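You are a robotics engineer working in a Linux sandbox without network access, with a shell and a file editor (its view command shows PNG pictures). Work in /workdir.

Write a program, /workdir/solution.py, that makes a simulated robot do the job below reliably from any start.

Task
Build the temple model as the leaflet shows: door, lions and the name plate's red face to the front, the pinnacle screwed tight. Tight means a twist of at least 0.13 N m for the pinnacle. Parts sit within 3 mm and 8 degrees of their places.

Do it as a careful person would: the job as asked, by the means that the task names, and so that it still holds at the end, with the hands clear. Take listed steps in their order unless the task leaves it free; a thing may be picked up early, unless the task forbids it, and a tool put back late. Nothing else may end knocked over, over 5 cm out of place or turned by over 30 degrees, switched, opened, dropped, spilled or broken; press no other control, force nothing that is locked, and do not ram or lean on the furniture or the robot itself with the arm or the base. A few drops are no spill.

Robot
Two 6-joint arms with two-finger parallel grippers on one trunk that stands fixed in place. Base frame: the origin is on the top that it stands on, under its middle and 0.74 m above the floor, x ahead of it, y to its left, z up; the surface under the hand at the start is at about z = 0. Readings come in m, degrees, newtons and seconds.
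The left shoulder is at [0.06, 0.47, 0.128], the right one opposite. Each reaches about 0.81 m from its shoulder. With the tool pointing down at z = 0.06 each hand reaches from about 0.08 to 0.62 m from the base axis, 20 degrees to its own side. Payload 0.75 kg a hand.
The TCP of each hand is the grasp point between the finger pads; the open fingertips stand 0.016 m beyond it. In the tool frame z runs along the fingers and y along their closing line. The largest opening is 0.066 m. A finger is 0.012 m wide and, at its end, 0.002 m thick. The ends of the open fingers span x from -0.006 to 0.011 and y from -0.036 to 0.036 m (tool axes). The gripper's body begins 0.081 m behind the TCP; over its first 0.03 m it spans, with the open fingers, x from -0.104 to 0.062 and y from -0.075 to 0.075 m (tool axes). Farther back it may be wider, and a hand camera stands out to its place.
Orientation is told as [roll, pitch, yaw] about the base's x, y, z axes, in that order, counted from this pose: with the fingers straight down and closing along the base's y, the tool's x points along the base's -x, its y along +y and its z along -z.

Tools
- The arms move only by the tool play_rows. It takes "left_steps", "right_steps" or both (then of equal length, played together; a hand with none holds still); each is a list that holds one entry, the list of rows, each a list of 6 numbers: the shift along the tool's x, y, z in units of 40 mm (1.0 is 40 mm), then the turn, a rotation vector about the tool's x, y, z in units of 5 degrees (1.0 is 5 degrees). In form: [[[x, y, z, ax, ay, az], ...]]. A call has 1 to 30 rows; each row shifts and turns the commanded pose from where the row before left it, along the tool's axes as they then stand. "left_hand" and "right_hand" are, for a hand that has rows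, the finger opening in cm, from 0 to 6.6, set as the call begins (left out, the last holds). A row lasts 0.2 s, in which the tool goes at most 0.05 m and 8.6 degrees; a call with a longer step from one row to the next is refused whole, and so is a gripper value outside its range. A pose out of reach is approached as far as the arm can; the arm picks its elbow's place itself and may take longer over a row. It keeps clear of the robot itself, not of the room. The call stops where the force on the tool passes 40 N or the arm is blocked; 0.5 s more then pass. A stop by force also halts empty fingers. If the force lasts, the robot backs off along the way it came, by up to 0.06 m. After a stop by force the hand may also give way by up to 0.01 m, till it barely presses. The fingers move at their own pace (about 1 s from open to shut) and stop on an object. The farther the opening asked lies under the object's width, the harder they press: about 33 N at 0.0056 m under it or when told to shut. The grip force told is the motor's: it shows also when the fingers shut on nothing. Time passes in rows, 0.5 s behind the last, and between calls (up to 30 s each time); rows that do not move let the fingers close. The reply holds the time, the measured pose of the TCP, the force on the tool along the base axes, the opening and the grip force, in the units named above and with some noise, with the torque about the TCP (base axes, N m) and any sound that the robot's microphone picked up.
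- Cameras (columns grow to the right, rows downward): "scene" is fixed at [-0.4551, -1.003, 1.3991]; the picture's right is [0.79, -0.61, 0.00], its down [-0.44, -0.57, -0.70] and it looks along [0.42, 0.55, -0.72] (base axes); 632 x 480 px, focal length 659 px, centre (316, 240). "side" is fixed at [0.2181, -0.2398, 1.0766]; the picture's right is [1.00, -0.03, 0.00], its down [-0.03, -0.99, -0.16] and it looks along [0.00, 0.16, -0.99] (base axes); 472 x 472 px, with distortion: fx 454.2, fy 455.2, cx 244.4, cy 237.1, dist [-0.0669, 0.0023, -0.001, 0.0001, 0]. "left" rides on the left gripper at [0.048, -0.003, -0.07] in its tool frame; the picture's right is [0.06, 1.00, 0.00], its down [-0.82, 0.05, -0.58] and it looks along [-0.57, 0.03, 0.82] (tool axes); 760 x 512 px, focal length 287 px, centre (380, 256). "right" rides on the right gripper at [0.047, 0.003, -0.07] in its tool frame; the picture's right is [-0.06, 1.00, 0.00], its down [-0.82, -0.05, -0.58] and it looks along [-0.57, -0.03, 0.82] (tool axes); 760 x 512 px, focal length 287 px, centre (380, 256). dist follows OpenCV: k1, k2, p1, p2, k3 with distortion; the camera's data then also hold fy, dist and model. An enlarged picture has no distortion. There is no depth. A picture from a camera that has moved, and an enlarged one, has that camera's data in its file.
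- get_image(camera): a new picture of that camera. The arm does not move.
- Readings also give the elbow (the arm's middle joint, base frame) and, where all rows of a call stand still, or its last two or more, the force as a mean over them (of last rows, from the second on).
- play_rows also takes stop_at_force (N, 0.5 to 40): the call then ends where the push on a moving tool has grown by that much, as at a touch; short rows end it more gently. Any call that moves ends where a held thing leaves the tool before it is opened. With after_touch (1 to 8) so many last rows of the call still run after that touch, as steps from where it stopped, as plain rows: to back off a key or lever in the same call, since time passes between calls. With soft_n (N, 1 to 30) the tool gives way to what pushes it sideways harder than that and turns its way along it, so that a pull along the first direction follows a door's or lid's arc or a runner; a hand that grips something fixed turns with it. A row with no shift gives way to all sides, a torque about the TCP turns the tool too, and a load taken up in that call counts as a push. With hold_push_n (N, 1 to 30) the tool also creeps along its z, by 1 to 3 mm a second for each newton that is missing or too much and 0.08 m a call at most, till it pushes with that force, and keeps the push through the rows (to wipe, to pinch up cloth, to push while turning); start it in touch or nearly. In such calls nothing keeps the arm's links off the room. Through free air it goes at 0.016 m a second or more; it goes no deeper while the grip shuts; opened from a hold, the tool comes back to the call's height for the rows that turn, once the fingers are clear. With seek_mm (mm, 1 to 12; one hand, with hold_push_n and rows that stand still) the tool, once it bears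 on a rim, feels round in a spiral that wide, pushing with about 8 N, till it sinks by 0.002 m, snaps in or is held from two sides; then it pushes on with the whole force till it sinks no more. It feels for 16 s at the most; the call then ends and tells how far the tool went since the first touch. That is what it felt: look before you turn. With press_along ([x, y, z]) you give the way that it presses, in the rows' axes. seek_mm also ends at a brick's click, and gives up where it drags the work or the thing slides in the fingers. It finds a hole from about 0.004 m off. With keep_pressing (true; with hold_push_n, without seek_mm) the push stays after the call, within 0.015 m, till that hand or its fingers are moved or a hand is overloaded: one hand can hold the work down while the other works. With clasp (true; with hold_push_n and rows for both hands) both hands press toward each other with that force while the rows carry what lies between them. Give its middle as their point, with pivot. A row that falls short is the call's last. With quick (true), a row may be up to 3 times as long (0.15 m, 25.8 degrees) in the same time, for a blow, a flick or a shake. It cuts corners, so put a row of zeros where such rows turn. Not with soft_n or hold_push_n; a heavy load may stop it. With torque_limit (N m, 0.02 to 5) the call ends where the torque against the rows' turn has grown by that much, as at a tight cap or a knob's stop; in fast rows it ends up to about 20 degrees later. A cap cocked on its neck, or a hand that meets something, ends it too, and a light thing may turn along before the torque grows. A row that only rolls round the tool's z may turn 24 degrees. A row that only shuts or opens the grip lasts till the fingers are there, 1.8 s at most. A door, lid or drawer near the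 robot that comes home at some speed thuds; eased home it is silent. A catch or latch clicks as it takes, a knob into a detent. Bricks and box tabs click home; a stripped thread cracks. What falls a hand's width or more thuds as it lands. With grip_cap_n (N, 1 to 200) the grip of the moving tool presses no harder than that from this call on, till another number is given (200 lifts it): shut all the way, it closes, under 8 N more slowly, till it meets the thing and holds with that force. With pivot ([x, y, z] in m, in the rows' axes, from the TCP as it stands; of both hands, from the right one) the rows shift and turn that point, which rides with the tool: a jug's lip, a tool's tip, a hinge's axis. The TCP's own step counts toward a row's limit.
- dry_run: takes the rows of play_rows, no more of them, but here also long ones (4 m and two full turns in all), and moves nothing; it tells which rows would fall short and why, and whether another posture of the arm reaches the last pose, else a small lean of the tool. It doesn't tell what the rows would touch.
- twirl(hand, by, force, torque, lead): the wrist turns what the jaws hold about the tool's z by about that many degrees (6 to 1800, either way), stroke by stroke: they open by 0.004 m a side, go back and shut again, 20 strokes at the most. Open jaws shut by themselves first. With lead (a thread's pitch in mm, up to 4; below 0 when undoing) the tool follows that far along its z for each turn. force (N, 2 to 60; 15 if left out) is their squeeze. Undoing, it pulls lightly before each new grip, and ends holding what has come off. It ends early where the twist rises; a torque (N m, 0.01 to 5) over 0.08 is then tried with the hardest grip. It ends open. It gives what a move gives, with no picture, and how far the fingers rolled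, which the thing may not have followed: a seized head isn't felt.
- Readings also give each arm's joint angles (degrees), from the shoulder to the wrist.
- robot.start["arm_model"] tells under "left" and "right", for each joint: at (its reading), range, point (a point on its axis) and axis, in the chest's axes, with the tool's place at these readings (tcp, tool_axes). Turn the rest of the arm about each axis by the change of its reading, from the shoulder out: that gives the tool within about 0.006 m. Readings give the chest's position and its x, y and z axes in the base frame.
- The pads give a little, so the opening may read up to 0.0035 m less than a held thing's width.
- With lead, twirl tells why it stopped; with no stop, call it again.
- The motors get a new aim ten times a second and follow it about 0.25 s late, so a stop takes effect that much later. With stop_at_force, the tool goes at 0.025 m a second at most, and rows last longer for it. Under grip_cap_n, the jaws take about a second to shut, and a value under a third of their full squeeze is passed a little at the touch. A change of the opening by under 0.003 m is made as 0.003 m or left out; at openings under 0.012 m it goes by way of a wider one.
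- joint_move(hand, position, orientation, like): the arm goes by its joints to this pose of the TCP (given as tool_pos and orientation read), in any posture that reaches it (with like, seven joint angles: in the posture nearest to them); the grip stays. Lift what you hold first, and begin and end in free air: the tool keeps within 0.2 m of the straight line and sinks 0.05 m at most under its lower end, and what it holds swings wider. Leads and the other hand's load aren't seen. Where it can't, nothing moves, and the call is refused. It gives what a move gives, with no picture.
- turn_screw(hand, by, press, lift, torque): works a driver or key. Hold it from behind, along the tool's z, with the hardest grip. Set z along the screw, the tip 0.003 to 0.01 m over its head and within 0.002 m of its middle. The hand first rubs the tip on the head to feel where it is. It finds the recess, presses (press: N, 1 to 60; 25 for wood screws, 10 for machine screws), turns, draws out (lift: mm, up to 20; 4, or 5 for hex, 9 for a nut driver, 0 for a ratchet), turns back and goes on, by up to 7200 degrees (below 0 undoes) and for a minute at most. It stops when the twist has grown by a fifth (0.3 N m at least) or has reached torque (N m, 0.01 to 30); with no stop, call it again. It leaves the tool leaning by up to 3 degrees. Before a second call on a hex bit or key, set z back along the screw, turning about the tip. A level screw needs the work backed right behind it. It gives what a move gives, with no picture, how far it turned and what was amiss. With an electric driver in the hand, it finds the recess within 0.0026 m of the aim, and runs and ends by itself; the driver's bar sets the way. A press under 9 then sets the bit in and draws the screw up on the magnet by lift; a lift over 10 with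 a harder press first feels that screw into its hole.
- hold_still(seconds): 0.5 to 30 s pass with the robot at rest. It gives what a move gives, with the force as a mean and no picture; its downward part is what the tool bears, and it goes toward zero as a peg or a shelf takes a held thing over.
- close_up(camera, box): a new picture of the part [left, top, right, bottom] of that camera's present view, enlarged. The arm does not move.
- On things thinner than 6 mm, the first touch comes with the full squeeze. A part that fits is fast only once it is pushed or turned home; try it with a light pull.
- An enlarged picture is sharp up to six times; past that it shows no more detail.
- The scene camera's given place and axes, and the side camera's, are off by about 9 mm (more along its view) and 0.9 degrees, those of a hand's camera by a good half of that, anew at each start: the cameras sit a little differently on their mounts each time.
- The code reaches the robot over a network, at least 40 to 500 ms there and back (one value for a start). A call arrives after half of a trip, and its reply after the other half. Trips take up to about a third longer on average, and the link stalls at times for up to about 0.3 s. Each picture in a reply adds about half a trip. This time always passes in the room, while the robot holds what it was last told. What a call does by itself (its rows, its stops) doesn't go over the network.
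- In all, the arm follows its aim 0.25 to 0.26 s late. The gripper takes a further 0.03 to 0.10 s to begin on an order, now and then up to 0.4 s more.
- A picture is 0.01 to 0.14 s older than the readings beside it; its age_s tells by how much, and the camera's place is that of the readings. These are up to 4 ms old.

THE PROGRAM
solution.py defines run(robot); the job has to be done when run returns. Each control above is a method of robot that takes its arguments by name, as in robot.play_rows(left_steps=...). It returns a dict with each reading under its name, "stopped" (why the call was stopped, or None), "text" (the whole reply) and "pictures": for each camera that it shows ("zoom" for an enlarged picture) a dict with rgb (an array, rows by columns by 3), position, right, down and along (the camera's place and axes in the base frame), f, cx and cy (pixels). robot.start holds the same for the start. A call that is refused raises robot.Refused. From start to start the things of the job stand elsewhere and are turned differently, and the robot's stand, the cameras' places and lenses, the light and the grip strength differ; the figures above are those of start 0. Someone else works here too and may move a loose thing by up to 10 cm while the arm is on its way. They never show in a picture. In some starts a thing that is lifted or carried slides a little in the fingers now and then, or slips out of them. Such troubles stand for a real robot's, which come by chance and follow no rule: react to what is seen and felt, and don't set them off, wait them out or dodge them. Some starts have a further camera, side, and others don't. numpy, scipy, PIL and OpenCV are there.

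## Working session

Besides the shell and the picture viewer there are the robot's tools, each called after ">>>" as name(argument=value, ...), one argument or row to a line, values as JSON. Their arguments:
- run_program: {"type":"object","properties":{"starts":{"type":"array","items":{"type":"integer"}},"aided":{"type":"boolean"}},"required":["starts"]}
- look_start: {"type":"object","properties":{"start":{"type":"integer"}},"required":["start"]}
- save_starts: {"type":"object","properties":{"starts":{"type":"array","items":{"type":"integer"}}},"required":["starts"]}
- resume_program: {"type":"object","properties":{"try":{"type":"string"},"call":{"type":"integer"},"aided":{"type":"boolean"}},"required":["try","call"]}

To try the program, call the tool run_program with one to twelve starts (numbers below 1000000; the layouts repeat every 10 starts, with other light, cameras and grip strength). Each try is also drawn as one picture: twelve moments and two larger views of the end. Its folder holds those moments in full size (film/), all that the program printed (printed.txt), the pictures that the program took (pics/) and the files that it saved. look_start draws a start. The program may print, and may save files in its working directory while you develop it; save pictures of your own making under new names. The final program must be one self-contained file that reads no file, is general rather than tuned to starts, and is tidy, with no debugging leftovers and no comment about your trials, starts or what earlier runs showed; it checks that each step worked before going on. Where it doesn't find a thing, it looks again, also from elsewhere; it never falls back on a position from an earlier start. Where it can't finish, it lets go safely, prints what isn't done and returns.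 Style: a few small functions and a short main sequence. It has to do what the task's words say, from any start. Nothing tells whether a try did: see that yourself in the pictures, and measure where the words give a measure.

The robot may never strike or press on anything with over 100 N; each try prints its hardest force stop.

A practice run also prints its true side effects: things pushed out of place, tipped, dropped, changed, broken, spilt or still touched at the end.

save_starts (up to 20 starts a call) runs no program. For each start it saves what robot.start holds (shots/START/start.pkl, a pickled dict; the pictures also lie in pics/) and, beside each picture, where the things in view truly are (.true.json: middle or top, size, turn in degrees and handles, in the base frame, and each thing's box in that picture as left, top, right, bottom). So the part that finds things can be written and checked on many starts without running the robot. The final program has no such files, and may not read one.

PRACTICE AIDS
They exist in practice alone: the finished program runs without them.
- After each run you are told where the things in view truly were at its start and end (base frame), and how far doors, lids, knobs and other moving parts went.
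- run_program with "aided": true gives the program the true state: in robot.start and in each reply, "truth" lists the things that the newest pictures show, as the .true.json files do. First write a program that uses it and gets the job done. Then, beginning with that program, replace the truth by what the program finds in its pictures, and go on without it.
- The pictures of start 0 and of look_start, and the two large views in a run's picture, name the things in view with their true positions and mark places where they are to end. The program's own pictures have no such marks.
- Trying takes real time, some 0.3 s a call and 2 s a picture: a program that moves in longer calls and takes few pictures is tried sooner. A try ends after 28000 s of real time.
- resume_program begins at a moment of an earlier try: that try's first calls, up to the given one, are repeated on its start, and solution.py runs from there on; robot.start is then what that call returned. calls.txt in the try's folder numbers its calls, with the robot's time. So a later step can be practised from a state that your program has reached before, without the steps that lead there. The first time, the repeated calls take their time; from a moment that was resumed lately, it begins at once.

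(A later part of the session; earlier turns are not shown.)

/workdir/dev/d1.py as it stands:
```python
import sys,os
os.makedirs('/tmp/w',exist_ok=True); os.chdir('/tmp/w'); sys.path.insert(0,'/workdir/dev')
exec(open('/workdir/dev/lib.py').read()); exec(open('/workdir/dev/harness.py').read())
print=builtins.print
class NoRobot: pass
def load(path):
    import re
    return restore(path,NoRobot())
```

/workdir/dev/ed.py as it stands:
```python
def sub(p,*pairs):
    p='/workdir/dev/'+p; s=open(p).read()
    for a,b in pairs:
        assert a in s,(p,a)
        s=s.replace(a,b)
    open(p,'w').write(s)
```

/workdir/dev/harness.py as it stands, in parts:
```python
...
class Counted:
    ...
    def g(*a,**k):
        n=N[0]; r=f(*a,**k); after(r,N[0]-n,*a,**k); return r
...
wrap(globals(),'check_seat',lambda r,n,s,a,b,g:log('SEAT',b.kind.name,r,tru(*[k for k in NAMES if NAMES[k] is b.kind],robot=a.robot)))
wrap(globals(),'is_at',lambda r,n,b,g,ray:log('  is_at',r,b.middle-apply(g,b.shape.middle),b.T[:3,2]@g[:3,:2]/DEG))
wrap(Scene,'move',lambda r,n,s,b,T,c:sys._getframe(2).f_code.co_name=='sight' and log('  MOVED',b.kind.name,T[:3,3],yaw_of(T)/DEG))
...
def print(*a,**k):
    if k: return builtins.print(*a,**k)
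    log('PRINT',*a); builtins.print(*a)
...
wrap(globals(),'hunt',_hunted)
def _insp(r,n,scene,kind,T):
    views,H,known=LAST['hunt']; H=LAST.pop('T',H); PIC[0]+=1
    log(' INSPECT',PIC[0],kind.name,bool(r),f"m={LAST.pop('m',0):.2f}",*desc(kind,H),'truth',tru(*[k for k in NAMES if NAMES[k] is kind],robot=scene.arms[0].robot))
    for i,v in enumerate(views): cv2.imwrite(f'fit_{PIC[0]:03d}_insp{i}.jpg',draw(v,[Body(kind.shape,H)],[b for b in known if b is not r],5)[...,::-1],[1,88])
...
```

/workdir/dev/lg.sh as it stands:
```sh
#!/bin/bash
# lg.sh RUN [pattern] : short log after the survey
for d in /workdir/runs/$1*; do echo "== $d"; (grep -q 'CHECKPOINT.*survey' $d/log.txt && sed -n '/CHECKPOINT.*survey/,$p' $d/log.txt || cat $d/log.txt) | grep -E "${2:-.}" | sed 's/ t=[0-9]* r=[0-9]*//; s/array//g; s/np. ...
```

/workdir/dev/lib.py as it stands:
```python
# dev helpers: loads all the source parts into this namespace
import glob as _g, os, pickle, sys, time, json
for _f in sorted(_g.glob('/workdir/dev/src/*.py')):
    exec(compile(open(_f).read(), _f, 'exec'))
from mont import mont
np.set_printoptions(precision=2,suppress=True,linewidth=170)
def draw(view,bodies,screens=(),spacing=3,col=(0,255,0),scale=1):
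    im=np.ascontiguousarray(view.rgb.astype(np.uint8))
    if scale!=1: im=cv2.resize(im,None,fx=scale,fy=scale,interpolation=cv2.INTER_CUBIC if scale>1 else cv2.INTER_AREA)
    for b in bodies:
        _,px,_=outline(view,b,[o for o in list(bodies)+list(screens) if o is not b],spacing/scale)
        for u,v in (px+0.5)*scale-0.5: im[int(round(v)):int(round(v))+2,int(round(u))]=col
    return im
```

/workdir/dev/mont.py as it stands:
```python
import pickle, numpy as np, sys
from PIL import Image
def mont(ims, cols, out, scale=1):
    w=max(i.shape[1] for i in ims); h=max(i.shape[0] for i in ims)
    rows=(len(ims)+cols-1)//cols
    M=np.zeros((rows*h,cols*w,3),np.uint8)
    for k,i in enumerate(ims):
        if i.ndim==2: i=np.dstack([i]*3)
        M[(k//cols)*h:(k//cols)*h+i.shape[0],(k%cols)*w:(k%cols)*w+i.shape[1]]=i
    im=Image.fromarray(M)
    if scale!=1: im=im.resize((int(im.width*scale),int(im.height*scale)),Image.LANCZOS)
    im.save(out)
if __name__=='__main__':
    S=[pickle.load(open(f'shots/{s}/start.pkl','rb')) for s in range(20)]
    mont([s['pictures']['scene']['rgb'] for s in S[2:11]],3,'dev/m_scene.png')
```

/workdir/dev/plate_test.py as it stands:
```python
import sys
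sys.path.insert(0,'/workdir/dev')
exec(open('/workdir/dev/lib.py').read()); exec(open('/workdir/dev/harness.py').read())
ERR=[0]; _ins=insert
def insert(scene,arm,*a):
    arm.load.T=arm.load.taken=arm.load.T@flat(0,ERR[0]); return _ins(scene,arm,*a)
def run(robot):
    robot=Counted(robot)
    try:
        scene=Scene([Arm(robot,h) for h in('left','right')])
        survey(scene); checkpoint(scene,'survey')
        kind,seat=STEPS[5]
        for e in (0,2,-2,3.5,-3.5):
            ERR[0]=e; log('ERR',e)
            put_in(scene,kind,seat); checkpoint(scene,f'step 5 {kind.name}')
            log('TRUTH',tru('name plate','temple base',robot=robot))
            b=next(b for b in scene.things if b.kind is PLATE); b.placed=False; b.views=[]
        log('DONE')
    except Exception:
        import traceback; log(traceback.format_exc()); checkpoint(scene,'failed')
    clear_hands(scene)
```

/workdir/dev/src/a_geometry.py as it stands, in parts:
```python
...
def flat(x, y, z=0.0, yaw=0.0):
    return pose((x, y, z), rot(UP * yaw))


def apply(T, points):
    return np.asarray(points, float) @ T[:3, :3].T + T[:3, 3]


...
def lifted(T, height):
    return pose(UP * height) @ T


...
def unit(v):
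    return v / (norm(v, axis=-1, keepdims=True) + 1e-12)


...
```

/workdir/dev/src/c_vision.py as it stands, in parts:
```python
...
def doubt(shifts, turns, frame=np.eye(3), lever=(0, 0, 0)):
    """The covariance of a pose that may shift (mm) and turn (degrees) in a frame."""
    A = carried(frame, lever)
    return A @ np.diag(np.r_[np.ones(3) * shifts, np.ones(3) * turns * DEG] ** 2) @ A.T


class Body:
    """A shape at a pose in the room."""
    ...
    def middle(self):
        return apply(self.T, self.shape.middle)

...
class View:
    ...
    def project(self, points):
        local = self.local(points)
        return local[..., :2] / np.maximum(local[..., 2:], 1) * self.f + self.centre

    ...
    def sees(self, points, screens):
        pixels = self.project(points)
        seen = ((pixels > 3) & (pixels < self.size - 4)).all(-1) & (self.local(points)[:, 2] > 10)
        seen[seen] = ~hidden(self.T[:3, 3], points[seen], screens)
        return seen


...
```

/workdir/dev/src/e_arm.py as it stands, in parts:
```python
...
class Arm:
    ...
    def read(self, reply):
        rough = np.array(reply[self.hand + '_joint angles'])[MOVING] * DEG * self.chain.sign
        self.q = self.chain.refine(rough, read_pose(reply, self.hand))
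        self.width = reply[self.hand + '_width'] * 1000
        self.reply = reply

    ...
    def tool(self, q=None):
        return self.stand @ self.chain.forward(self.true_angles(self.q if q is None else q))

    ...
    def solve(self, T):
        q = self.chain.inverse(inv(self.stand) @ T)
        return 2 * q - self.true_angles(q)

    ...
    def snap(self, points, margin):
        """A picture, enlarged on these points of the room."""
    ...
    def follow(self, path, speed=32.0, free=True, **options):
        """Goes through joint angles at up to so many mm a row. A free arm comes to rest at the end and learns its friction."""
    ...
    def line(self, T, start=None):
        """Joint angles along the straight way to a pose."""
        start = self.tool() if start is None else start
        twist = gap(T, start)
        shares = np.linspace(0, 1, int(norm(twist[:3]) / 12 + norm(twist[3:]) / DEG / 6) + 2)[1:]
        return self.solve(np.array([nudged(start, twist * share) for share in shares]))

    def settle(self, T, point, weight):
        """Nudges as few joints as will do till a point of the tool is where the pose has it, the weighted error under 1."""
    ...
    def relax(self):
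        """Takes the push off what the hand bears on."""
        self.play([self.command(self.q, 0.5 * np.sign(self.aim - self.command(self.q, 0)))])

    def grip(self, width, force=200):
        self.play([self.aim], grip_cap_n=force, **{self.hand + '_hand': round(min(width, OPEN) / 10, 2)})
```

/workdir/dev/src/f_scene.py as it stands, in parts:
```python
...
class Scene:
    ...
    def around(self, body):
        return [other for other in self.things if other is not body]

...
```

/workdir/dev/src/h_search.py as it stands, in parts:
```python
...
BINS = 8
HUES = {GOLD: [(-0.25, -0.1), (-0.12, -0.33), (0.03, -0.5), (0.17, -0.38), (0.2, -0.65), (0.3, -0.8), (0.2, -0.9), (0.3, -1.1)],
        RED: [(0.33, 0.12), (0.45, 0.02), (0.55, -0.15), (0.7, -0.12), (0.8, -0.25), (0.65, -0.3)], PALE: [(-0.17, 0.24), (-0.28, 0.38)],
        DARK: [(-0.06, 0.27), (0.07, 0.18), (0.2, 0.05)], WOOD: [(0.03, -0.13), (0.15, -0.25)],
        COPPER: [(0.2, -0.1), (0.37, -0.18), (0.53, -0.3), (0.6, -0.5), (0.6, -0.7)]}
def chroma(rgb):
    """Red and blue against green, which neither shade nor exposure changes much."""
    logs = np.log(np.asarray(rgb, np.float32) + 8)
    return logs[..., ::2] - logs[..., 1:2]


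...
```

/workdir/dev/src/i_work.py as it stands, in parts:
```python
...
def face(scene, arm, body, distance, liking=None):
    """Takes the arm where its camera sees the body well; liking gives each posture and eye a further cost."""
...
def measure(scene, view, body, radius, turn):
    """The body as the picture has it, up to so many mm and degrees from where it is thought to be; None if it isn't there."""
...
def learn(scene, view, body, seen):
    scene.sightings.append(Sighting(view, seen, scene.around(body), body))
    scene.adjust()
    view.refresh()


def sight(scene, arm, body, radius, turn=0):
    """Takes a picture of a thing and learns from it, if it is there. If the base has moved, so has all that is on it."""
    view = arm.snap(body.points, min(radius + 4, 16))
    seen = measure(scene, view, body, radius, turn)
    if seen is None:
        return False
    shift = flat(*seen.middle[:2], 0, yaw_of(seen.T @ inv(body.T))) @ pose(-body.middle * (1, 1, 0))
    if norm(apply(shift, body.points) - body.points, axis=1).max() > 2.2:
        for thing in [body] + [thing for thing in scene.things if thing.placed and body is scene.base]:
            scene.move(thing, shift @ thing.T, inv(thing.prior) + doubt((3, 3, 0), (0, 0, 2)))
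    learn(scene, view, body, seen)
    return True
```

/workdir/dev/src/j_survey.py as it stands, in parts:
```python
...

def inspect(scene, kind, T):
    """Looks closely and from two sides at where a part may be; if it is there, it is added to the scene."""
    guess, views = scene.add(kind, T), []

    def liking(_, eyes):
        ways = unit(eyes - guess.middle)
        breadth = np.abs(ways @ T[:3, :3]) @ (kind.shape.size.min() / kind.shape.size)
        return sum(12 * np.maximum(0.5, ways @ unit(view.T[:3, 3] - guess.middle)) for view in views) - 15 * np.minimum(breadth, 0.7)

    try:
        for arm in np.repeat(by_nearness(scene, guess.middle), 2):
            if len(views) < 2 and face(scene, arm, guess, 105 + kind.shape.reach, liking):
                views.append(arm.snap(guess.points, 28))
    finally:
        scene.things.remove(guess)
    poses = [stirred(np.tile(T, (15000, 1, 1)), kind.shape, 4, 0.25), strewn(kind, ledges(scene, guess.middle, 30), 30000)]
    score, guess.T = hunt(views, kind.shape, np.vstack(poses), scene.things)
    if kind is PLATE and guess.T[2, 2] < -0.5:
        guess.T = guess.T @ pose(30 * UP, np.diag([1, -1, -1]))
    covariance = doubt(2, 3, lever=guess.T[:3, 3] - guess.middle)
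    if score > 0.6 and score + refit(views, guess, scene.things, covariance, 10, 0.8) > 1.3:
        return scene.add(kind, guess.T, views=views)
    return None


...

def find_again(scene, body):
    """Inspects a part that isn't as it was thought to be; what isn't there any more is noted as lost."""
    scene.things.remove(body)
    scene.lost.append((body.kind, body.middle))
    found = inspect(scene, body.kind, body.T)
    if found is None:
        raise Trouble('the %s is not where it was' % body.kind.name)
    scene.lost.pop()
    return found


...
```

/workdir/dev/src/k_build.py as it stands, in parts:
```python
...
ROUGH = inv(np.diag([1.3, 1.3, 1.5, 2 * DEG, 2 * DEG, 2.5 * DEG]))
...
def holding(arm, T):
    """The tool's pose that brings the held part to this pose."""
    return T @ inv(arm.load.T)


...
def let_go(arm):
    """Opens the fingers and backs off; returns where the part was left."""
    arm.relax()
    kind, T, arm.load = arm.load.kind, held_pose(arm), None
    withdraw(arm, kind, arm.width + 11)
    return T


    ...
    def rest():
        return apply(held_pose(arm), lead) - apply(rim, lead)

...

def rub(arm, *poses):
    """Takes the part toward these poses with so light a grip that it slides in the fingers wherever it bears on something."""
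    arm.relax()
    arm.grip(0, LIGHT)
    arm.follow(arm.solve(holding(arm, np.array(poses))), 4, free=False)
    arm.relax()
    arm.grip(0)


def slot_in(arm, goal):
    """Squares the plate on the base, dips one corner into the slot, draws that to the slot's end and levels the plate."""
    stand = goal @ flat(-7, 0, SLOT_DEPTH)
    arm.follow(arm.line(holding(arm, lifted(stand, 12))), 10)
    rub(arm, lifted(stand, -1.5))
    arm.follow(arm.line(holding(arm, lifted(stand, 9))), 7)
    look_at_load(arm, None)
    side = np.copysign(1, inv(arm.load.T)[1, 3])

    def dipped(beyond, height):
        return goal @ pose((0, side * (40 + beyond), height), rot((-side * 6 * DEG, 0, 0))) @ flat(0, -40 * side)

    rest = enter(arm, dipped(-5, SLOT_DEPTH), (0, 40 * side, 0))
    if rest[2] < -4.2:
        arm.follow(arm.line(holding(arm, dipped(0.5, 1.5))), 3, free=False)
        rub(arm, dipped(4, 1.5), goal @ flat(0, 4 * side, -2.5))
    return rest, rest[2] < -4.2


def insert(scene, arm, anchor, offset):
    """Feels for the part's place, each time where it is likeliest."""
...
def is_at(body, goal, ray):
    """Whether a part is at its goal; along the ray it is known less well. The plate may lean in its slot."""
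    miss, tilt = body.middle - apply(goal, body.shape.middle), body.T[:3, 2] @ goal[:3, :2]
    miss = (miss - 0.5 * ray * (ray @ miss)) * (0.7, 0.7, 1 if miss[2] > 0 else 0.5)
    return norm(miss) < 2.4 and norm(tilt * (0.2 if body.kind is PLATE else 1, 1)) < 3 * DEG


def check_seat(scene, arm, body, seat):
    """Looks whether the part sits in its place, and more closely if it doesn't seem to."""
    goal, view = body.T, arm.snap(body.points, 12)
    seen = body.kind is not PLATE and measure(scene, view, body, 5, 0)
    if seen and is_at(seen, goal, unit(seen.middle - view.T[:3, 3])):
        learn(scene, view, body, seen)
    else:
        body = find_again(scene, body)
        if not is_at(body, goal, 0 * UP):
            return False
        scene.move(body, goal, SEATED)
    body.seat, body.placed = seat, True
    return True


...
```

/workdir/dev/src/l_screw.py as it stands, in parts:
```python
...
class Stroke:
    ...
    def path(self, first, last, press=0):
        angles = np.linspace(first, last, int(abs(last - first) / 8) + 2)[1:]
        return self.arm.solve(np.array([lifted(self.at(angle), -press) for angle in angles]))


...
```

>>> run_program(
  starts=[40,47],
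  aided=true,
)

```text
start 40: the program ran to its end; ended at 511 s after 267 calls; force stops 0; side effects: none; picture: runs/025_start40/film.png
truly, at the start (base frame, m): stair middle [0.176, 0.106, 0.025], turned -74.0 degrees; guardian lion middle [0.292, 0.137, 0.025], turned -24.0 degrees; guardian lion middle [0.174, 0.184, 0.025], turned -53.0 degrees; little stupa middle [0.524, 0.204, 0.025], turned -70.0 degrees; little stupa middle [0.075, 0.014, 0.025], turned 23.0 degrees; name plate middle [0.468, 0.092, 0.02], turned -97.0 degrees; ground storey middle [0.381, 0.11, 0.041], turned -17.0 degrees; large roof middle [0.182, -0.268, 0.015], turned -105.0 degrees; middle storey middle [0.304, 0.198, 0.03], turned -52.0 degrees; middle roof middle [0.403, -0.248, 0.013], turned -85.0 degrees; top storey middle [0.109, -0.064, 0.032], turned 96.0 degrees; small roof middle [0.365, -0.427, 0.013], turned 147.0 degrees; lotus ring middle [0.442, -0.16, 0.004], turned 136.0 degrees; pinnacle middle [0.264, -0.385, 0.02], turned -120.0 degrees; temple base middle [0.278, -0.05, 0.033], turned -90.0 degrees; slotted block middle [0.468, 0.092, 0.007], turned -97.0 degrees
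truly, at the end (base frame, m): stair middle [0.176, 0.106, 0.025], turned -74.0 degrees; guardian lion middle [0.292, 0.137, 0.025], turned -24.0 degrees; guardian lion middle [0.174, 0.184, 0.025], turned -53.0 degrees; little stupa middle [0.524, 0.204, 0.025], turned -70.0 degrees; little stupa middle [0.075, 0.014, 0.025], turned 23.0 degrees; name plate middle [0.179, -0.06, 0.024], turned -88.0 degrees; ground storey middle [0.381, 0.11, 0.041], turned -17.0 degrees; large roof middle [0.182, -0.268, 0.015], turned -105.0 degrees; middle storey middle [0.304, 0.198, 0.03], turned -52.0 degrees; middle roof middle [0.403, -0.248, 0.013], turned -85.0 degrees; top storey middle [0.109, -0.064, 0.032], turned 96.0 degrees; small roof middle [0.365, -0.427, 0.013], turned 147.0 degrees; lotus ring middle [0.442, -0.16, 0.004], turned 136.0 degrees; pinnacle middle [0.264, -0.385, 0.02], turned -120.0 degrees; hand bell middle [0.61, -0.62, 0.068], turned -125.0 degrees; timber offcut middle [0.61, 0.53, 0.018], turned -55.0 degrees
the front of the name plate can't be made out
the front of the name plate can't be made out
the front of the name plate can't be made out

start 47: the program ran to its end; ended at 732 s after 355 calls; force stops 0; side effects: none; picture: runs/025_start47/film.png
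truly, at the start (base frame, m): stair middle [0.257, 0.095, 0.025], turned -92.0 degrees; guardian lion middle [0.135, 0.075, 0.025], turned -103.0 degrees; guardian lion middle [0.347, 0.123, 0.025], turned -27.0 degrees; little stupa middle [0.416, 0.134, 0.025], turned 113.0 degrees; little stupa middle [0.298, 0.165, 0.025], turned 174.0 degrees; name plate middle [0.524, 0.177, 0.02], turned -94.0 degrees; ground storey middle [0.65, 0.172, 0.041], turned -15.0 degrees; large roof middle [0.05, -0.191, 0.015], turned 20.0 degrees; middle storey middle [0.06, 0.143, 0.03], turned -18.0 degrees; middle roof middle [0.271, -0.263, 0.013], turned 54.0 degrees; top storey middle [0.424, 0.257, 0.032], turned -108.0 degrees; small roof middle [0.404, -0.433, 0.013], turned 29.0 degrees; lotus ring middle [0.221, -0.431, 0.004], turned 125.0 degrees; pinnacle middle [0.274, -0.417, 0.02], turned -102.0 degrees; temple base middle [0.328, -0.05, 0.033], turned -90.0 degrees; slotted block middle [0.524, 0.177, 0.007], turned -94.0 degrees
truly, at the end (base frame, m): stair middle [0.257, 0.095, 0.025], turned -92.0 degrees; guardian lion middle [0.135, 0.075, 0.025], turned -103.0 degrees; guardian lion middle [0.347, 0.123, 0.025], turned -27.0 degrees; little stupa middle [0.416, 0.134, 0.025], turned 113.0 degrees; little stupa middle [0.298, 0.165, 0.025], turned 174.0 degrees; name plate middle [0.225, -0.06, 0.024], turned -88.0 degrees; ground storey middle [0.65, 0.172, 0.041], turned -15.0 degrees; large roof middle [0.05, -0.191, 0.015], turned 20.0 degrees; middle storey middle [0.06, 0.143, 0.03], turned -18.0 degrees; middle roof middle [0.362, -0.277, 0.013], turned 53.0 degrees; top storey middle [0.424, 0.257, 0.032], turned -108.0 degrees; small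 roof middle [0.404, -0.433, 0.013], turned 29.0 degrees; lotus ring middle [0.221, -0.431, 0.004], turned 125.0 degrees; pinnacle middle [0.274, -0.417, 0.02], turned -102.0 degrees; hand bell middle [0.66, -0.62, 0.068], turned -125.0 degrees; timber offcut middle [0.66, 0.53, 0.018], turned -55.0 degrees
the front of the name plate can't be made out
the front of the name plate can't be made out
the front of the name plate can't be made out
```

```bash
cd /workdir/dev && ./lg.sh 025 "ERR|rub|enter|MOVED|INSPECT|is_at|TRUTH|front|PLAN|SLID" | head -90
```

```text
== /workdir/runs/025_start40
[129] ERR 0
[129] front plate [0. 0.]
[131] front plate [0.4 0. ]
[131] PLAN plate [469. 92. 5.] ('left', 'lean', 0, 0, 'rock', 0, ([-0., -3., 32.]), ([178., -48., 9.]), True)
[133] MOVED plate [468.59 93.66 5. ] -6.299300275646078
[148] rub [ 1.77 -0.58 1.42 -0.18 -0.3 -0.09] 2.1
[155] enter [ 0.12 1.33 -6.09] F [0.9, -3.8, 4.0]
[161] rub [ 0.01 1.59 1.63 0.35 0.01 -0.08] 2.1
[169] INSPECT 74 plate True m=0.71 [177.2 -51.2 23.8] 0 5 truth [('name ', [0.178, -0.052, 0.024], -90.0, 0)]
[169] is_at True [-0.73 -2.68 -0.23] [ 4.97 -0.18]
[169] TRUTH [('name ', [0.178, -0.052, 0.024], -90.0, 0), ('templ', [0.279, -0.052, 0.033], -89.0, 0)]
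[169] ERR 2
[169] PLAN plate [178. -48. 9.] ('left', 'lean', 0, 0, 'rock', 0, ([-0., -3., 32.]), ([178., -48., 9.]), True)
[180] MOVED base [279.08 -49.6 0.01] 0.6408456914235767
[186] rub [-0.14 -1.49 2.23 -0.1 0. -0.09] 2.1
[200] enter [ 0.01 -1.07 -8.22] F [3.2, -10.0, 8.5]
[206] rub [ 0.62 -0.28 2.45 0.11 0.14 0.45] 2.1
[214] INSPECT 81 plate True m=0.83 [178.2 -57.5 23.6] 2 4 truth [('name ', [0.179, -0.06, 0.024], -88.0, 0)]
[214] is_at False [-0.29 -6.9 -0.41] [ 4. -0.12]
[214] front plate [-0.29 -0.28]
[216] front plate [-0.31 -0.28]
[218] front plate [-0.31 -0.28]
[221] front plate [-0.31 -0.3 ]
[223] front plate [-0.31 -0.31]
[225] front plate [-0.31 -0.32]
[229] PRINT the front of the plate can't be made out
[231] MOVED base [279.47 -53.1 0.01] 1.8608066123891418
[231] front plate [-0.31 -0.32]
[233] front plate [-0.31 -0.32]
[235] front plate [-0.31 -0.32]
[239] front plate [-0.31 -0.32]
[241] front plate [-0.31 -0.32]
[243] front plate [-0.31 -0.32]
[246] PRINT the front of the plate can't be made out
[248] front plate [-0.31 -0.32]
[250] front plate [-0.31 -0.32]
[252] front plate [-0.31 -0.32]
[257] front plate [-0.31 -0.32]
[259] front plate [-0.31 -0.32]
[261] front plate [-0.31 -0.32]
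[265] PRINT the front of the plate can't be made out
== /workdir/runs/025_start47
[79] ERR 0
[79] front plate [0.3 0. ]
[79] PLAN plate [528. 175. 5.] ('left', 'lean', 0, 0, 'rock', 0, ([-0., -3., 32.]), ([231., -52., 9.]), True)
[96] rub [-0.3 -0.95 0.29 0.11 0.15 -0.16] 2.0
[100] enter [ 0.02 0.11 -9.34] F [-1.0, 3.8, 4.7]
[106] rub [ 1.22 -0.92 -0.07 -0.21 0.07 -0.06] 2.0
[114] INSPECT 41 plate True m=0.66 [229.7 -54.8 22.7] 0 5 truth [('name ', [0.227, -0.053, 0.024], -89.0, 8)]
[114] is_at True [-1.32 -2.63 -1.27] [-4.9 -0.07]
[114] TRUTH [('name ', [0.227, -0.053, 0.024], -89.0, 8), ('templ', [0.329, -0.052, 0.033], -89.0, 0)]
[114] ERR 2
[114] PLAN plate [231. -52. 9.] ('left', 'lean', 0, 0, 'rock', 0, ([-0., -3., 32.]), ([231., -52., 9.]), True)
[126] MOVED base [332.11 -53.79 -0. ] 0.32657263775186207
[132] rub [ 0.88 -0.6 2.4 -0.08 0.03 0.06] 2.0
[138] enter [ 0.28 -0.05 -7.53] F [0.8, -4.2, 4.4]
[144] rub [ 1.28 -1.17 2.53 -0.48 -0.09 0.28] 2.0
[152] INSPECT 48 plate True m=0.79 [230.7 -62.6 23.9] 1 6 truth [('name ', [0.229, -0.061, 0.024], -89.0, 0)]
[152] is_at False [-0.74 -8.22 -0.06] [5.76 0.08]
[152] front plate [ 0.03 -0.28]
[152] PLAN plate [229. -63. 9.] ('right', 'lean', 6, 0, 'rock', 0, ([ 0., 3., 32.]), ([231., -54., 9.]), True)
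[163] MOVED base [332.56 -59.04 -0.01] 1.850188932841713
[169] rub [1.03 0.07 2. 0.05 0. 0.2 ] 2.0
[177] enter [ 0.38 0.44 -1.82] F [-0.3, -0.8, 9.9]
[186] rub [ 0.67 0.45 1.61 0.34 -0.02 0.14] 2.0
[198] enter [ 0.08 -1. -6.91] F [0.3, 1.1, 3.7]
[204] rub [ 0.04 -1.53 2.18 0.13 0.07 0.05] 2.0
[212] INSPECT 59 plate True m=0.67 [232.8 -61.8 21.1] 2 1 truth [('name ', [0.229, -0.059, 0.024], -88.0, 0)]
[212] is_at True [ 0.56 0.37 -2.84] [-1.42 -0.16]
[212] TRUTH [('name ', [0.229, -0.059, 0.024], -88.0, 0), ('templ', [0.329, -0.056, 0.033], -88.0, 0)]
[212] ERR -2
[212] PLAN plate [232. -62. 9.] ('right', 'lean', 0, 0, 'rock', 0, ([ 0., 3., 32.]), ([232., -62., 9.]), True)
[229] rub [-0.03 1.3 2.07 0.16 0.06 -0.09] 2.0
[238] enter [ 0.69 0.11 -3.45] F [0.5, 0.0, 9.8]
[247] rub [ 0.11 0.03 0.94 0.26 0.02 -0.11] 2.0
[259] enter [-0.53 -1.53 -7.61] F [1.2, 1.5, 4.2]
[265] rub [ 1.02 -1.78 1.27 -0.05 -0.05 0.02] 2.0
[274] INSPECT 70 plate True m=0.77 [239. -57.8 25.7] 1 43 truth [('name ', [0.227, -0.056, 0.024], -89.0, 8)]
[274] is_at False [6.63 4.08 1.76] [-39.42 0.39]
[274] front plate [ 0. -0.3]
[274] PLAN plate [249. -58. 15.] ('right', 'lean', 44, 10, 'rock', 0, ([-0., -5., 32.]), ([155., -93., 0.]), True)
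[287] INSPECT 72 plate True m=0.74 [231.5 -57.7 23.1] 1 10 truth [('name ', [0.228, -0.055, 0.024], -89.0, 8)]
[287] front plate [ 0. -0.29]
[287] PLAN plate [234. -58. 8.] ('right', 'lean', 11, 5, 'rock', 0, ([ 0., 2., 33.]), ([232., -62., 9.]), True)
[297] MOVED base [326.33 -61.57 -0.01] 2.5762278688668423
[303] rub [ 0.2 -0.97 1.31 0.08 0.01 0.13] 2.0
[313] enter [-1.01 -2.23 -8.66] F [-1.5, -1.5, 4.5]
[319] rub [ 0.72 -0.97 1.56 -0.11 0. 0.05] 2.0
[328] INSPECT 80 plate True m=0.62 [230.5 -62.7 23.9] 2 44 truth [('name ', [0.221, -0.061, 0.024], -88.0, 8)]
```

```bash
cd /workdir/dev && python - <<'E'
import cv2,glob,sys
from mont import mont
fs=[f for p in('025_start40/fit_081*','025_start47/fit_048*','025_start47/fit_070*') for f in sorted(glob.glob('/workdir/runs/'+p))]
mont([cv2.imread(f)[...,::-1] for f in fs],3,'m.png',0.65)
E
```

```text
(no output)
```

View /workdir/dev/m.png

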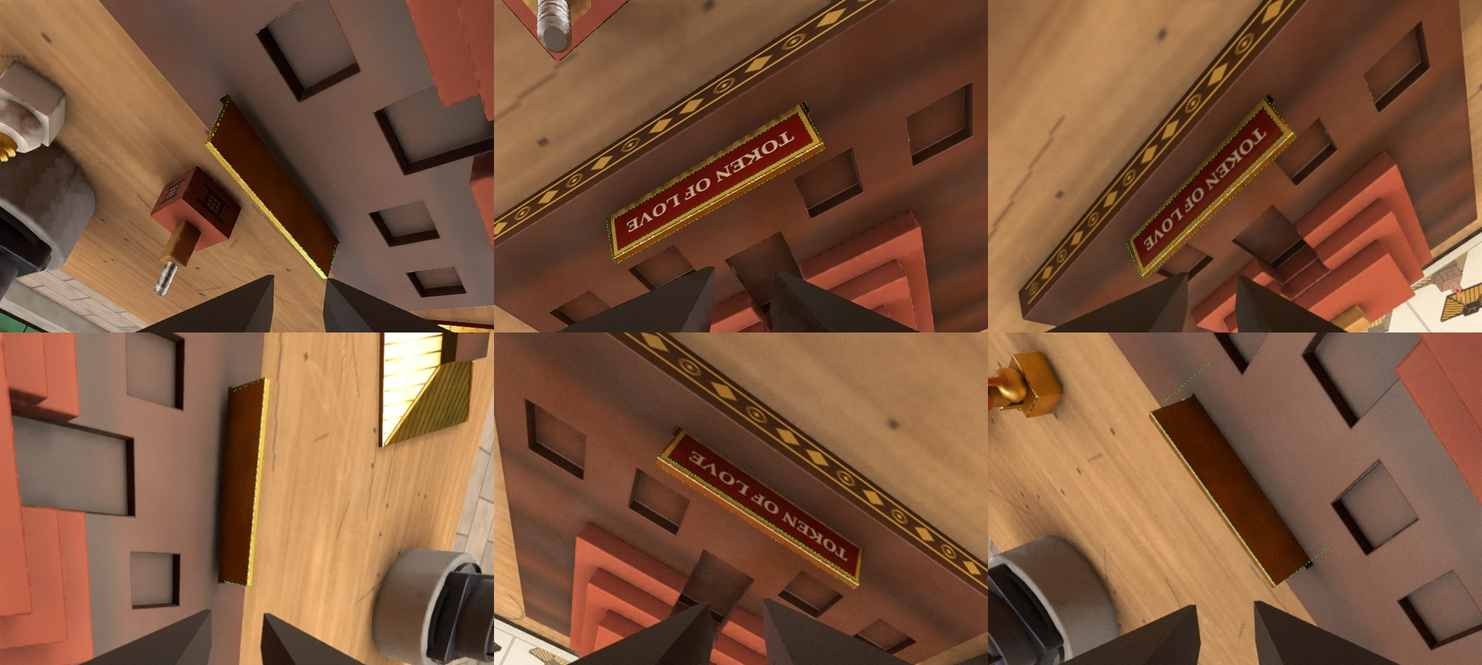

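```bash
cd /workdir/dev && export OMP_NUM_THREADS=1 OPENBLAS_NUM_THREADS=1 && sed -i 's/KINDS\[p\[1\]\] if p\[0\]==.kind. else KINDS\[p\[1\]\].shape/(KINDS+[LEAFLET])[p[1]] if p[0]=="kind" else (KINDS+[LEAFLET])[p[1]].shape/' harness.py && cat > c1.py <<'E'
exec(open('/workdir/dev/d1.py').read())
out={0:[],1:[]}
cks=[f for d in sorted(_g.glob('/workdir/runs/020*')+_g.glob('/workdir/runs/025*')) for f in [sorted(_g.glob(d+'/ck_*.pkl'),key=lambda f:int(f.split('_')[-1][:-4]))[k] for k in ((0,-1) if '025' in d else (0,))]]
for ck in cks:
    scene=load(ck); b=next((b for b in scene.things if b.kind is PLATE),None)
    if not b or not b.views: continue
    rows=[]
    for v in b.views:
        seen=Body(b.shape,b.T)
        if not v.sees(b.middle[None],v.blind)[0] or fit([v],seen,scene.around(b),doubt(2,1))<.35: continue
        sl=unit(v.T[:3,3]-seen.middle)@-seen.T[:3,0]
        if abs(sl)<.35: continue
        P=apply(seen.T,np.array(FRONTS[PLATE][0])*(np.sign(sl),1,1))
        if not v.sees(P,scene.around(b)).all(): continue
        u=v.project(P).round().astype(int); rgb=cv2.GaussianBlur(v.rgb,(0,0),.8)[u[:,1],u[:,0]]
        rows.append(np.median(chroma(rgb)-v.arm.table,0).round(2))
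    print(ck[-22:],scene.arms[0].table,' '.join(str(r) for r in rows),flush=True)
E
python c1.py
```

```text
020_start40/ck_119.pkl [ 0.32 -0.4 ] 
/020_start41/ck_78.pkl [ 0.29 -0.4 ] [ 0.59 -0.26]
/020_start42/ck_78.pkl [ 0.31 -0.38] [ 0.61 -0.2 ] [ 0.27 -0.19] [ 0.74 -0.18] [ 0.52 -0.13] [ 0.56 -0.19]
/020_start43/ck_77.pkl [ 0.31 -0.43] [ 0.67 -0.22] [ 0.67 -0.24]
/020_start44/ck_90.pkl [ 0.33 -0.41] [ 0.58 -0.22] [ 0.73 -0.28] [ 0.59 -0.25] [ 0.78 -0.17] [ 0.81 -0.14]
/020_start45/ck_81.pkl [ 0.31 -0.41] 
/020_start46/ck_76.pkl [ 0.27 -0.3 ] [ 0.5  -0.27] [ 0.64 -0.19] [ 0.64 -0.2 ]
/020_start47/ck_79.pkl [ 0.29 -0.41] [0.15 0.1 ] [ 0.64 -0.19]
/020_start48/ck_77.pkl [ 0.33 -0.42] [ 0.62 -0.25] [ 0.66 -0.26]
/020_start49/ck_76.pkl [ 0.3  -0.41] [ 0.64 -0.21]
025_start40/ck_129.pkl [ 0.32 -0.4 ] [ 0.41 -0.33]
025_start40/ck_265.pkl [ 0.32 -0.4 ] [ 0.47 -0.73] [ 1.16 -0.02] [1.19 0.02] [ 1.15 -0.03] [ 0.54 -0.66] [ 0.53 -0.72] [ 0.53 -0.81] [ 0.49 -0.84] [ 0.49 -0.75] [ 0.49 -0.86] [ 0.52 -0.72] [ 0.53 -0.64] [ 0.54 -0.58] [ 0.48 -0.92] [ 0.49 -0.75] [ 0.49 -0.83] [ 0.54 -0.72] [ 0.52 -0.78] [ 0.5  -0.78] [ 0.48 -0.87]
/025_start47/ck_79.pkl [ 0.29 -0.41] [0.16 0.06] [ 0.59 -0.23] [ 0.4  -0.27]
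025_start47/ck_354.pkl [ 0.29 -0.41] 
```

```bash
cd /workdir/dev && cat > /tmp/p4.py <<'E'
import sys,re; sys.path.insert(0,'/workdir/dev')
from ed import sub
sub('src/h_search.py',("""HUES = {GOLD: [(-0.25, -0.1), (-0.12, -0.33), (0.03, -0.5), (0.17, -0.38), (0.2, -0.65), (0.3, -0.8), (0.2, -0.9), (0.3, -1.1)],
        RED: [(0.33, 0.12), (0.45, 0.02), (0.55, -0.15), (0.7, -0.12), (0.8, -0.25), (0.65, -0.3)], PALE: [(-0.17, 0.24), (-0.28, 0.38)],
""","""HUES = {GOLD: [(-0.25, -0.1), (-0.12, -0.33), (0.03, -0.5), (0.17, -0.38), (0.2, -0.65), (0.3, -0.8), (0.2, -0.9), (0.3, -1.1),
               (0.45, -0.72), (0.48, -0.9)],
        RED: [(0.33, 0.12), (0.45, 0.02), (0.55, -0.15), (0.7, -0.12), (0.8, -0.25), (0.65, -0.3), (0.9, -0.1), (1.05, -0.1),
              (1.17, 0), (1.0, 0.1), (1.17, 0.2)],
        PALE: [(-0.17, 0.24), (-0.28, 0.38)],
"""))
sub('src/j_survey.py',
("def inspect(scene, kind, T):","def inspect(scene, kind, T, earlier=()):"),
("guess, views = scene.add(kind, T), []","guess, views = scene.add(kind, T), list(earlier)"),
("if len(views) < 2 and face(","if len(views) < len(earlier) + 2 and face("),
("def find_again(scene, body):","def find_again(scene, body, *views):"),
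("found = inspect(scene, body.kind, body.T)","found = inspect(scene, body.kind, body.T, views)"))
sub('src/k_build.py',
("""    if rest[2] < -4.2:
        arm.follow(arm.line(holding(arm, dipped(0.5, 1.5))), 3, free=False)
        rub(arm, dipped(4, 1.5), goal @ flat(0, 4 * side, -2.5))
    return rest, rest[2] < -4.2
""","""    if rest[2] > -4.2:
        return rest, False
    arm.follow(arm.line(holding(arm, dipped(1.5, 1.5))), 3, free=False)
    rub(arm, goal @ flat(0, 1.5 * side, -2.5))
    right_plate(arm)
    return rest, True
"""),
("def slot_in(arm, goal):",'''def right_plate(arm):
    """Lets go, and stands the plate up in its slot's play: the fingertips close in on its top edge without taking it."""
    T = lifted(arm.tool(), 9)
    arm.grip(12)
    arm.follow(arm.line(T), 6)
    arm.settle(T, PADS, 2 * ROUGH)
    arm.grip(4.8)


def slot_in(arm, goal):'''),
("""    arm.relax()
    arm.grip(0)


""","""    arm.relax()


"""),
("""    rub(arm, lifted(stand, -1.5))
""","""    rub(arm, lifted(stand, -1.5))
    arm.grip(0)
"""),
("def rub(arm, *poses):","def rub(arm, goal):"),("toward these poses with","toward a pose with"),
("arm.follow(arm.solve(holding(arm, np.array(poses))), 4, free=False)","arm.follow(arm.line(holding(arm, goal)), 4, free=False)"),
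('''    """Whether a part is at its goal; along the ray it is known less well. The plate may lean in its slot."""
    miss, tilt = body.middle - apply(goal, body.shape.middle), body.T[:3, 2] @ goal[:3, :2]
    miss = (miss - 0.5 * ray * (ray @ miss)) * (0.7, 0.7, 1 if miss[2] > 0 else 0.5)
    return norm(miss) < 2.4 and norm(tilt * (0.2 if body.kind is PLATE else 1, 1)) < 3 * DEG
''','''    """Whether a part is at its goal; along the ray it is known less well. The plate is judged by its top edge."""
    if body.kind is PLATE:
        across, along, up = apply(inv(goal) @ body.T, [(0, -40, 30), (0, 40, 30)]).T
        return abs(across.mean()) < 2 and abs(along.mean()) < 4 and 26 < up.mean() < 32.3 and np.ptp(up) < 4
    miss, tilt = body.middle - apply(goal, body.shape.middle), body.T[:3, 2] @ goal[:3, :2]
    miss = (miss - 0.5 * ray * (ray @ miss)) * (0.7, 0.7, 1 if miss[2] > 0 else 0.5)
    return norm(miss) < 2.4 and norm(tilt) < 3 * DEG
'''),
("""    goal, view = body.T, arm.snap(body.points, 12)
    seen = body.kind is not PLATE and measure(scene, view, body, 5, 0)
    if seen and is_at(seen, goal, unit(seen.middle - view.T[:3, 3])):
        learn(scene, view, body, seen)
    else:
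        body = find_again(scene, body)
""","""    view, body.placed = arm.snap(body.points, 12), True
    seen = body.kind is not PLATE and measure(scene, view, body, 5, 0)
    if seen and is_at(seen, body.T, unit(seen.middle - view.T[:3, 3])):
        learn(scene, view, body, seen)
    else:
        sight(scene, arm, scene.base, 12, 3)
        goal, body = body.T, find_again(scene, body, view)
"""))
sub('src/i_work.py',(".max() > 2.2:",".max() > (1.5 if body is scene.base else 2.5):"))
sub('harness.py',("def _insp(r,n,scene,kind,T):","def _insp(r,n,scene,kind,T,*a):"),("b.T[:3,2]@g[:3,:2]/DEG))","b.T[:3,2]@g[:3,:2]/DEG,apply(inv(g)@b.T,(0,0,30)) if b.kind is PLATE else ''))"))
sub('plate_test.py',("(0,2,-2,3.5,-3.5)","(0,1.5,-1.5,0,0)"),("arm.load.T@flat(0,ERR[0]); return","arm.load.T@flat(0,ERR[0]); ERR[0]=0; return"))
E
python /tmp/p4.py; python -c "exec(open('d1.py').read())"; cp plate_test.py ../solution.py
```

```text
(no output)
```

>>> run_program(
  starts=[43,47,44],
  aided=true,
)

```text
start 43: the program ran to its end; ended at 587 s after 311 calls; force stops 0; side effects: none; picture: runs/026_start43/film.png
truly, at the start (base frame, m): stair middle [0.126, -0.061, 0.025], turned -69.0 degrees; guardian lion middle [0.142, 0.003, 0.025], turned 26.0 degrees; guardian lion middle [0.221, 0.185, 0.025], turned 166.0 degrees; little stupa middle [0.534, 0.113, 0.025], turned -129.0 degrees; little stupa middle [0.504, 0.243, 0.025], turned -139.0 degrees; name plate middle [0.596, -0.007, 0.02], turned -77.0 degrees; ground storey middle [0.337, 0.035, 0.041], turned -95.0 degrees; large roof middle [0.28, -0.368, 0.015], turned -88.0 degrees; middle storey middle [0.237, 0.099, 0.03], turned -99.0 degrees; middle roof middle [0.442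, -0.349, 0.013], turned -150.0 degrees; top storey middle [0.404, 0.085, 0.032], turned 112.0 degrees; small roof middle [0.462, -0.542, 0.013], turned -161.0 degrees; lotus ring middle [0.198, -0.461, 0.004], turned 92.0 degrees; pinnacle middle [0.126, -0.342, 0.02], turned -92.0 degrees; timber offcut middle [0.66, 0.43, 0.018], turned -55.0 degrees; temple base middle [0.328, -0.15, 0.033], turned -90.0 degrees
truly, at the end (base frame, m): stair middle [0.126, -0.061, 0.025], turned -69.0 degrees; guardian lion middle [0.142, 0.003, 0.025], turned 26.0 degrees; guardian lion middle [0.221, 0.185, 0.025], turned 166.0 degrees; little stupa middle [0.534, 0.113, 0.025], turned -129.0 degrees; little stupa middle [0.504, 0.243, 0.025], turned -139.0 degrees; name plate middle [0.227, -0.149, 0.024], turned -90.0 degrees; ground storey middle [0.337, 0.035, 0.041], turned -95.0 degrees; large roof middle [0.28, -0.368, 0.015], turned -88.0 degrees; middle storey middle [0.237, 0.099, 0.03], turned -99.0 degrees; middle roof middle [0.442, -0.349, 0.013], turned -150.0 degrees; top storey middle [0.404, 0.085, 0.032], turned 112.0 degrees; small roof middle [0.462, -0.542, 0.013], turned -161.0 degrees; lotus ring middle [0.198, -0.461, 0.004], turned 92.0 degrees; pinnacle middle [0.126, -0.342, 0.02], turned -92.0 degrees; timber offcut middle [0.66, 0.43, 0.018], turned -55.0 degrees

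start 47: the program ran to its end; ended at 658 s after 343 calls; force stops 0; side effects: none; picture: runs/026_start47/film.png
truly, at the start (base frame, m): stair middle [0.257, 0.095, 0.025], turned -92.0 degrees; guardian lion middle [0.135, 0.075, 0.025], turned -103.0 degrees; guardian lion middle [0.347, 0.123, 0.025], turned -27.0 degrees; little stupa middle [0.416, 0.134, 0.025], turned 113.0 degrees; little stupa middle [0.298, 0.165, 0.025], turned 174.0 degrees; name plate middle [0.524, 0.177, 0.02], turned -94.0 degrees; ground storey middle [0.65, 0.172, 0.041], turned -15.0 degrees; large roof middle [0.05, -0.191, 0.015], turned 20.0 degrees; middle storey middle [0.06, 0.143, 0.03], turned -18.0 degrees; middle roof middle [0.271, -0.263, 0.013], turned 54.0 degrees; top storey middle [0.424, 0.257, 0.032], turned -108.0 degrees; small roof middle [0.404, -0.433, 0.013], turned 29.0 degrees; lotus ring middle [0.221, -0.431, 0.004], turned 125.0 degrees; pinnacle middle [0.274, -0.417, 0.02], turned -102.0 degrees; temple base middle [0.328, -0.05, 0.033], turned -90.0 degrees; slotted block middle [0.524, 0.177, 0.007], turned -94.0 degrees
truly, at the end (base frame, m): stair middle [0.257, 0.095, 0.025], turned -92.0 degrees; guardian lion middle [0.135, 0.075, 0.025], turned -103.0 degrees; guardian lion middle [0.347, 0.123, 0.025], turned -27.0 degrees; little stupa middle [0.416, 0.134, 0.025], turned 113.0 degrees; little stupa middle [0.298, 0.165, 0.025], turned 174.0 degrees; name plate middle [0.229, -0.053, 0.024], turned -89.0 degrees; ground storey middle [0.65, 0.172, 0.041], turned -15.0 degrees; large roof middle [0.05, -0.191, 0.015], turned 20.0 degrees; middle storey middle [0.06, 0.143, 0.03], turned -18.0 degrees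; middle roof middle [0.271, -0.263, 0.013], turned 54.0 degrees; top storey middle [0.424, 0.257, 0.032], turned -108.0 degrees; small roof middle [0.404, -0.433, 0.013], turned 29.0 degrees; lotus ring middle [0.221, -0.431, 0.004], turned 125.0 degrees; pinnacle middle [0.274, -0.417, 0.02], turned -102.0 degrees; hand bell middle [0.66, -0.62, 0.068], turned -125.0 degrees; timber offcut middle [0.66, 0.53, 0.018], turned -55.0 degrees

start 44: the program ran to its end; ended at 706 s after 423 calls; force stops 0; side effects: none; picture: runs/026_start44/film.png
truly, at the start (base frame, m): stair middle [0.148, -0.046, 0.025], turned -118.0 degrees; guardian lion middle [0.353, 0.061, 0.025], turned -36.0 degrees; guardian lion middle [0.28, 0.138, 0.025], turned -110.0 degrees; little stupa middle [0.138, -0.169, 0.025], turned -134.0 degrees; little stupa middle [0.328, 0.177, 0.025], turned -75.0 degrees; name plate middle [0.524, 0.032, 0.02], turned -119.0 degrees; ground storey middle [0.407, 0.217, 0.041], turned -39.0 degrees; large roof middle [0.234, -0.364, 0.015], turned -96.0 degrees; middle storey middle [0.519, 0.141, 0.03], turned 123.0 degrees; middle roof middle [0.351, -0.599, 0.013], turned -96.0 degrees; top storey middle [0.232, 0.076, 0.032], turned -94.0 degrees; small roof middle [0.389, -0.358, 0.013], turned -15.0 degrees; lotus ring middle [0.465, -0.509, 0.004], turned -70.0 degrees; pinnacle middle [0.188, -0.509, 0.02], turned -123.0 degrees; temple base middle [0.328, -0.15, 0.033], turned -90.0 degrees; timber offcut middle [0.66, 0.43, 0.018], turned -55.0 degrees
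truly, at the end (base frame, m): stair middle [0.148, -0.046, 0.025], turned -118.0 degrees; guardian lion middle [0.353, 0.061, 0.025], turned -36.0 degrees; guardian lion middle [0.28, 0.138, 0.025], turned -110.0 degrees; little stupa middle [0.138, -0.169, 0.025], turned -134.0 degrees; little stupa middle [0.328, 0.177, 0.025], turned -75.0 degrees; name plate middle [0.228, -0.151, 0.024], turned -90.0 degrees; ground storey middle [0.407, 0.217, 0.041], turned -39.0 degrees; large roof middle [0.26, -0.379, 0.015], turned -96.0 degrees; middle storey middle [0.519, 0.141, 0.03], turned 123.0 degrees; middle roof middle [0.351, -0.599, 0.013], turned -96.0 degrees; top storey middle [0.232, 0.076, 0.032], turned -94.0 degrees; small roof middle [0.389, -0.358, 0.013], turned -15.0 degrees; lotus ring middle [0.465, -0.509, 0.004], turned -70.0 degrees; pinnacle middle [0.188, -0.509, 0.02], turned -123.0 degrees; timber offcut middle [0.66, 0.43, 0.018], turned -55.0 degrees
the name plate slipped out of the fingers
```

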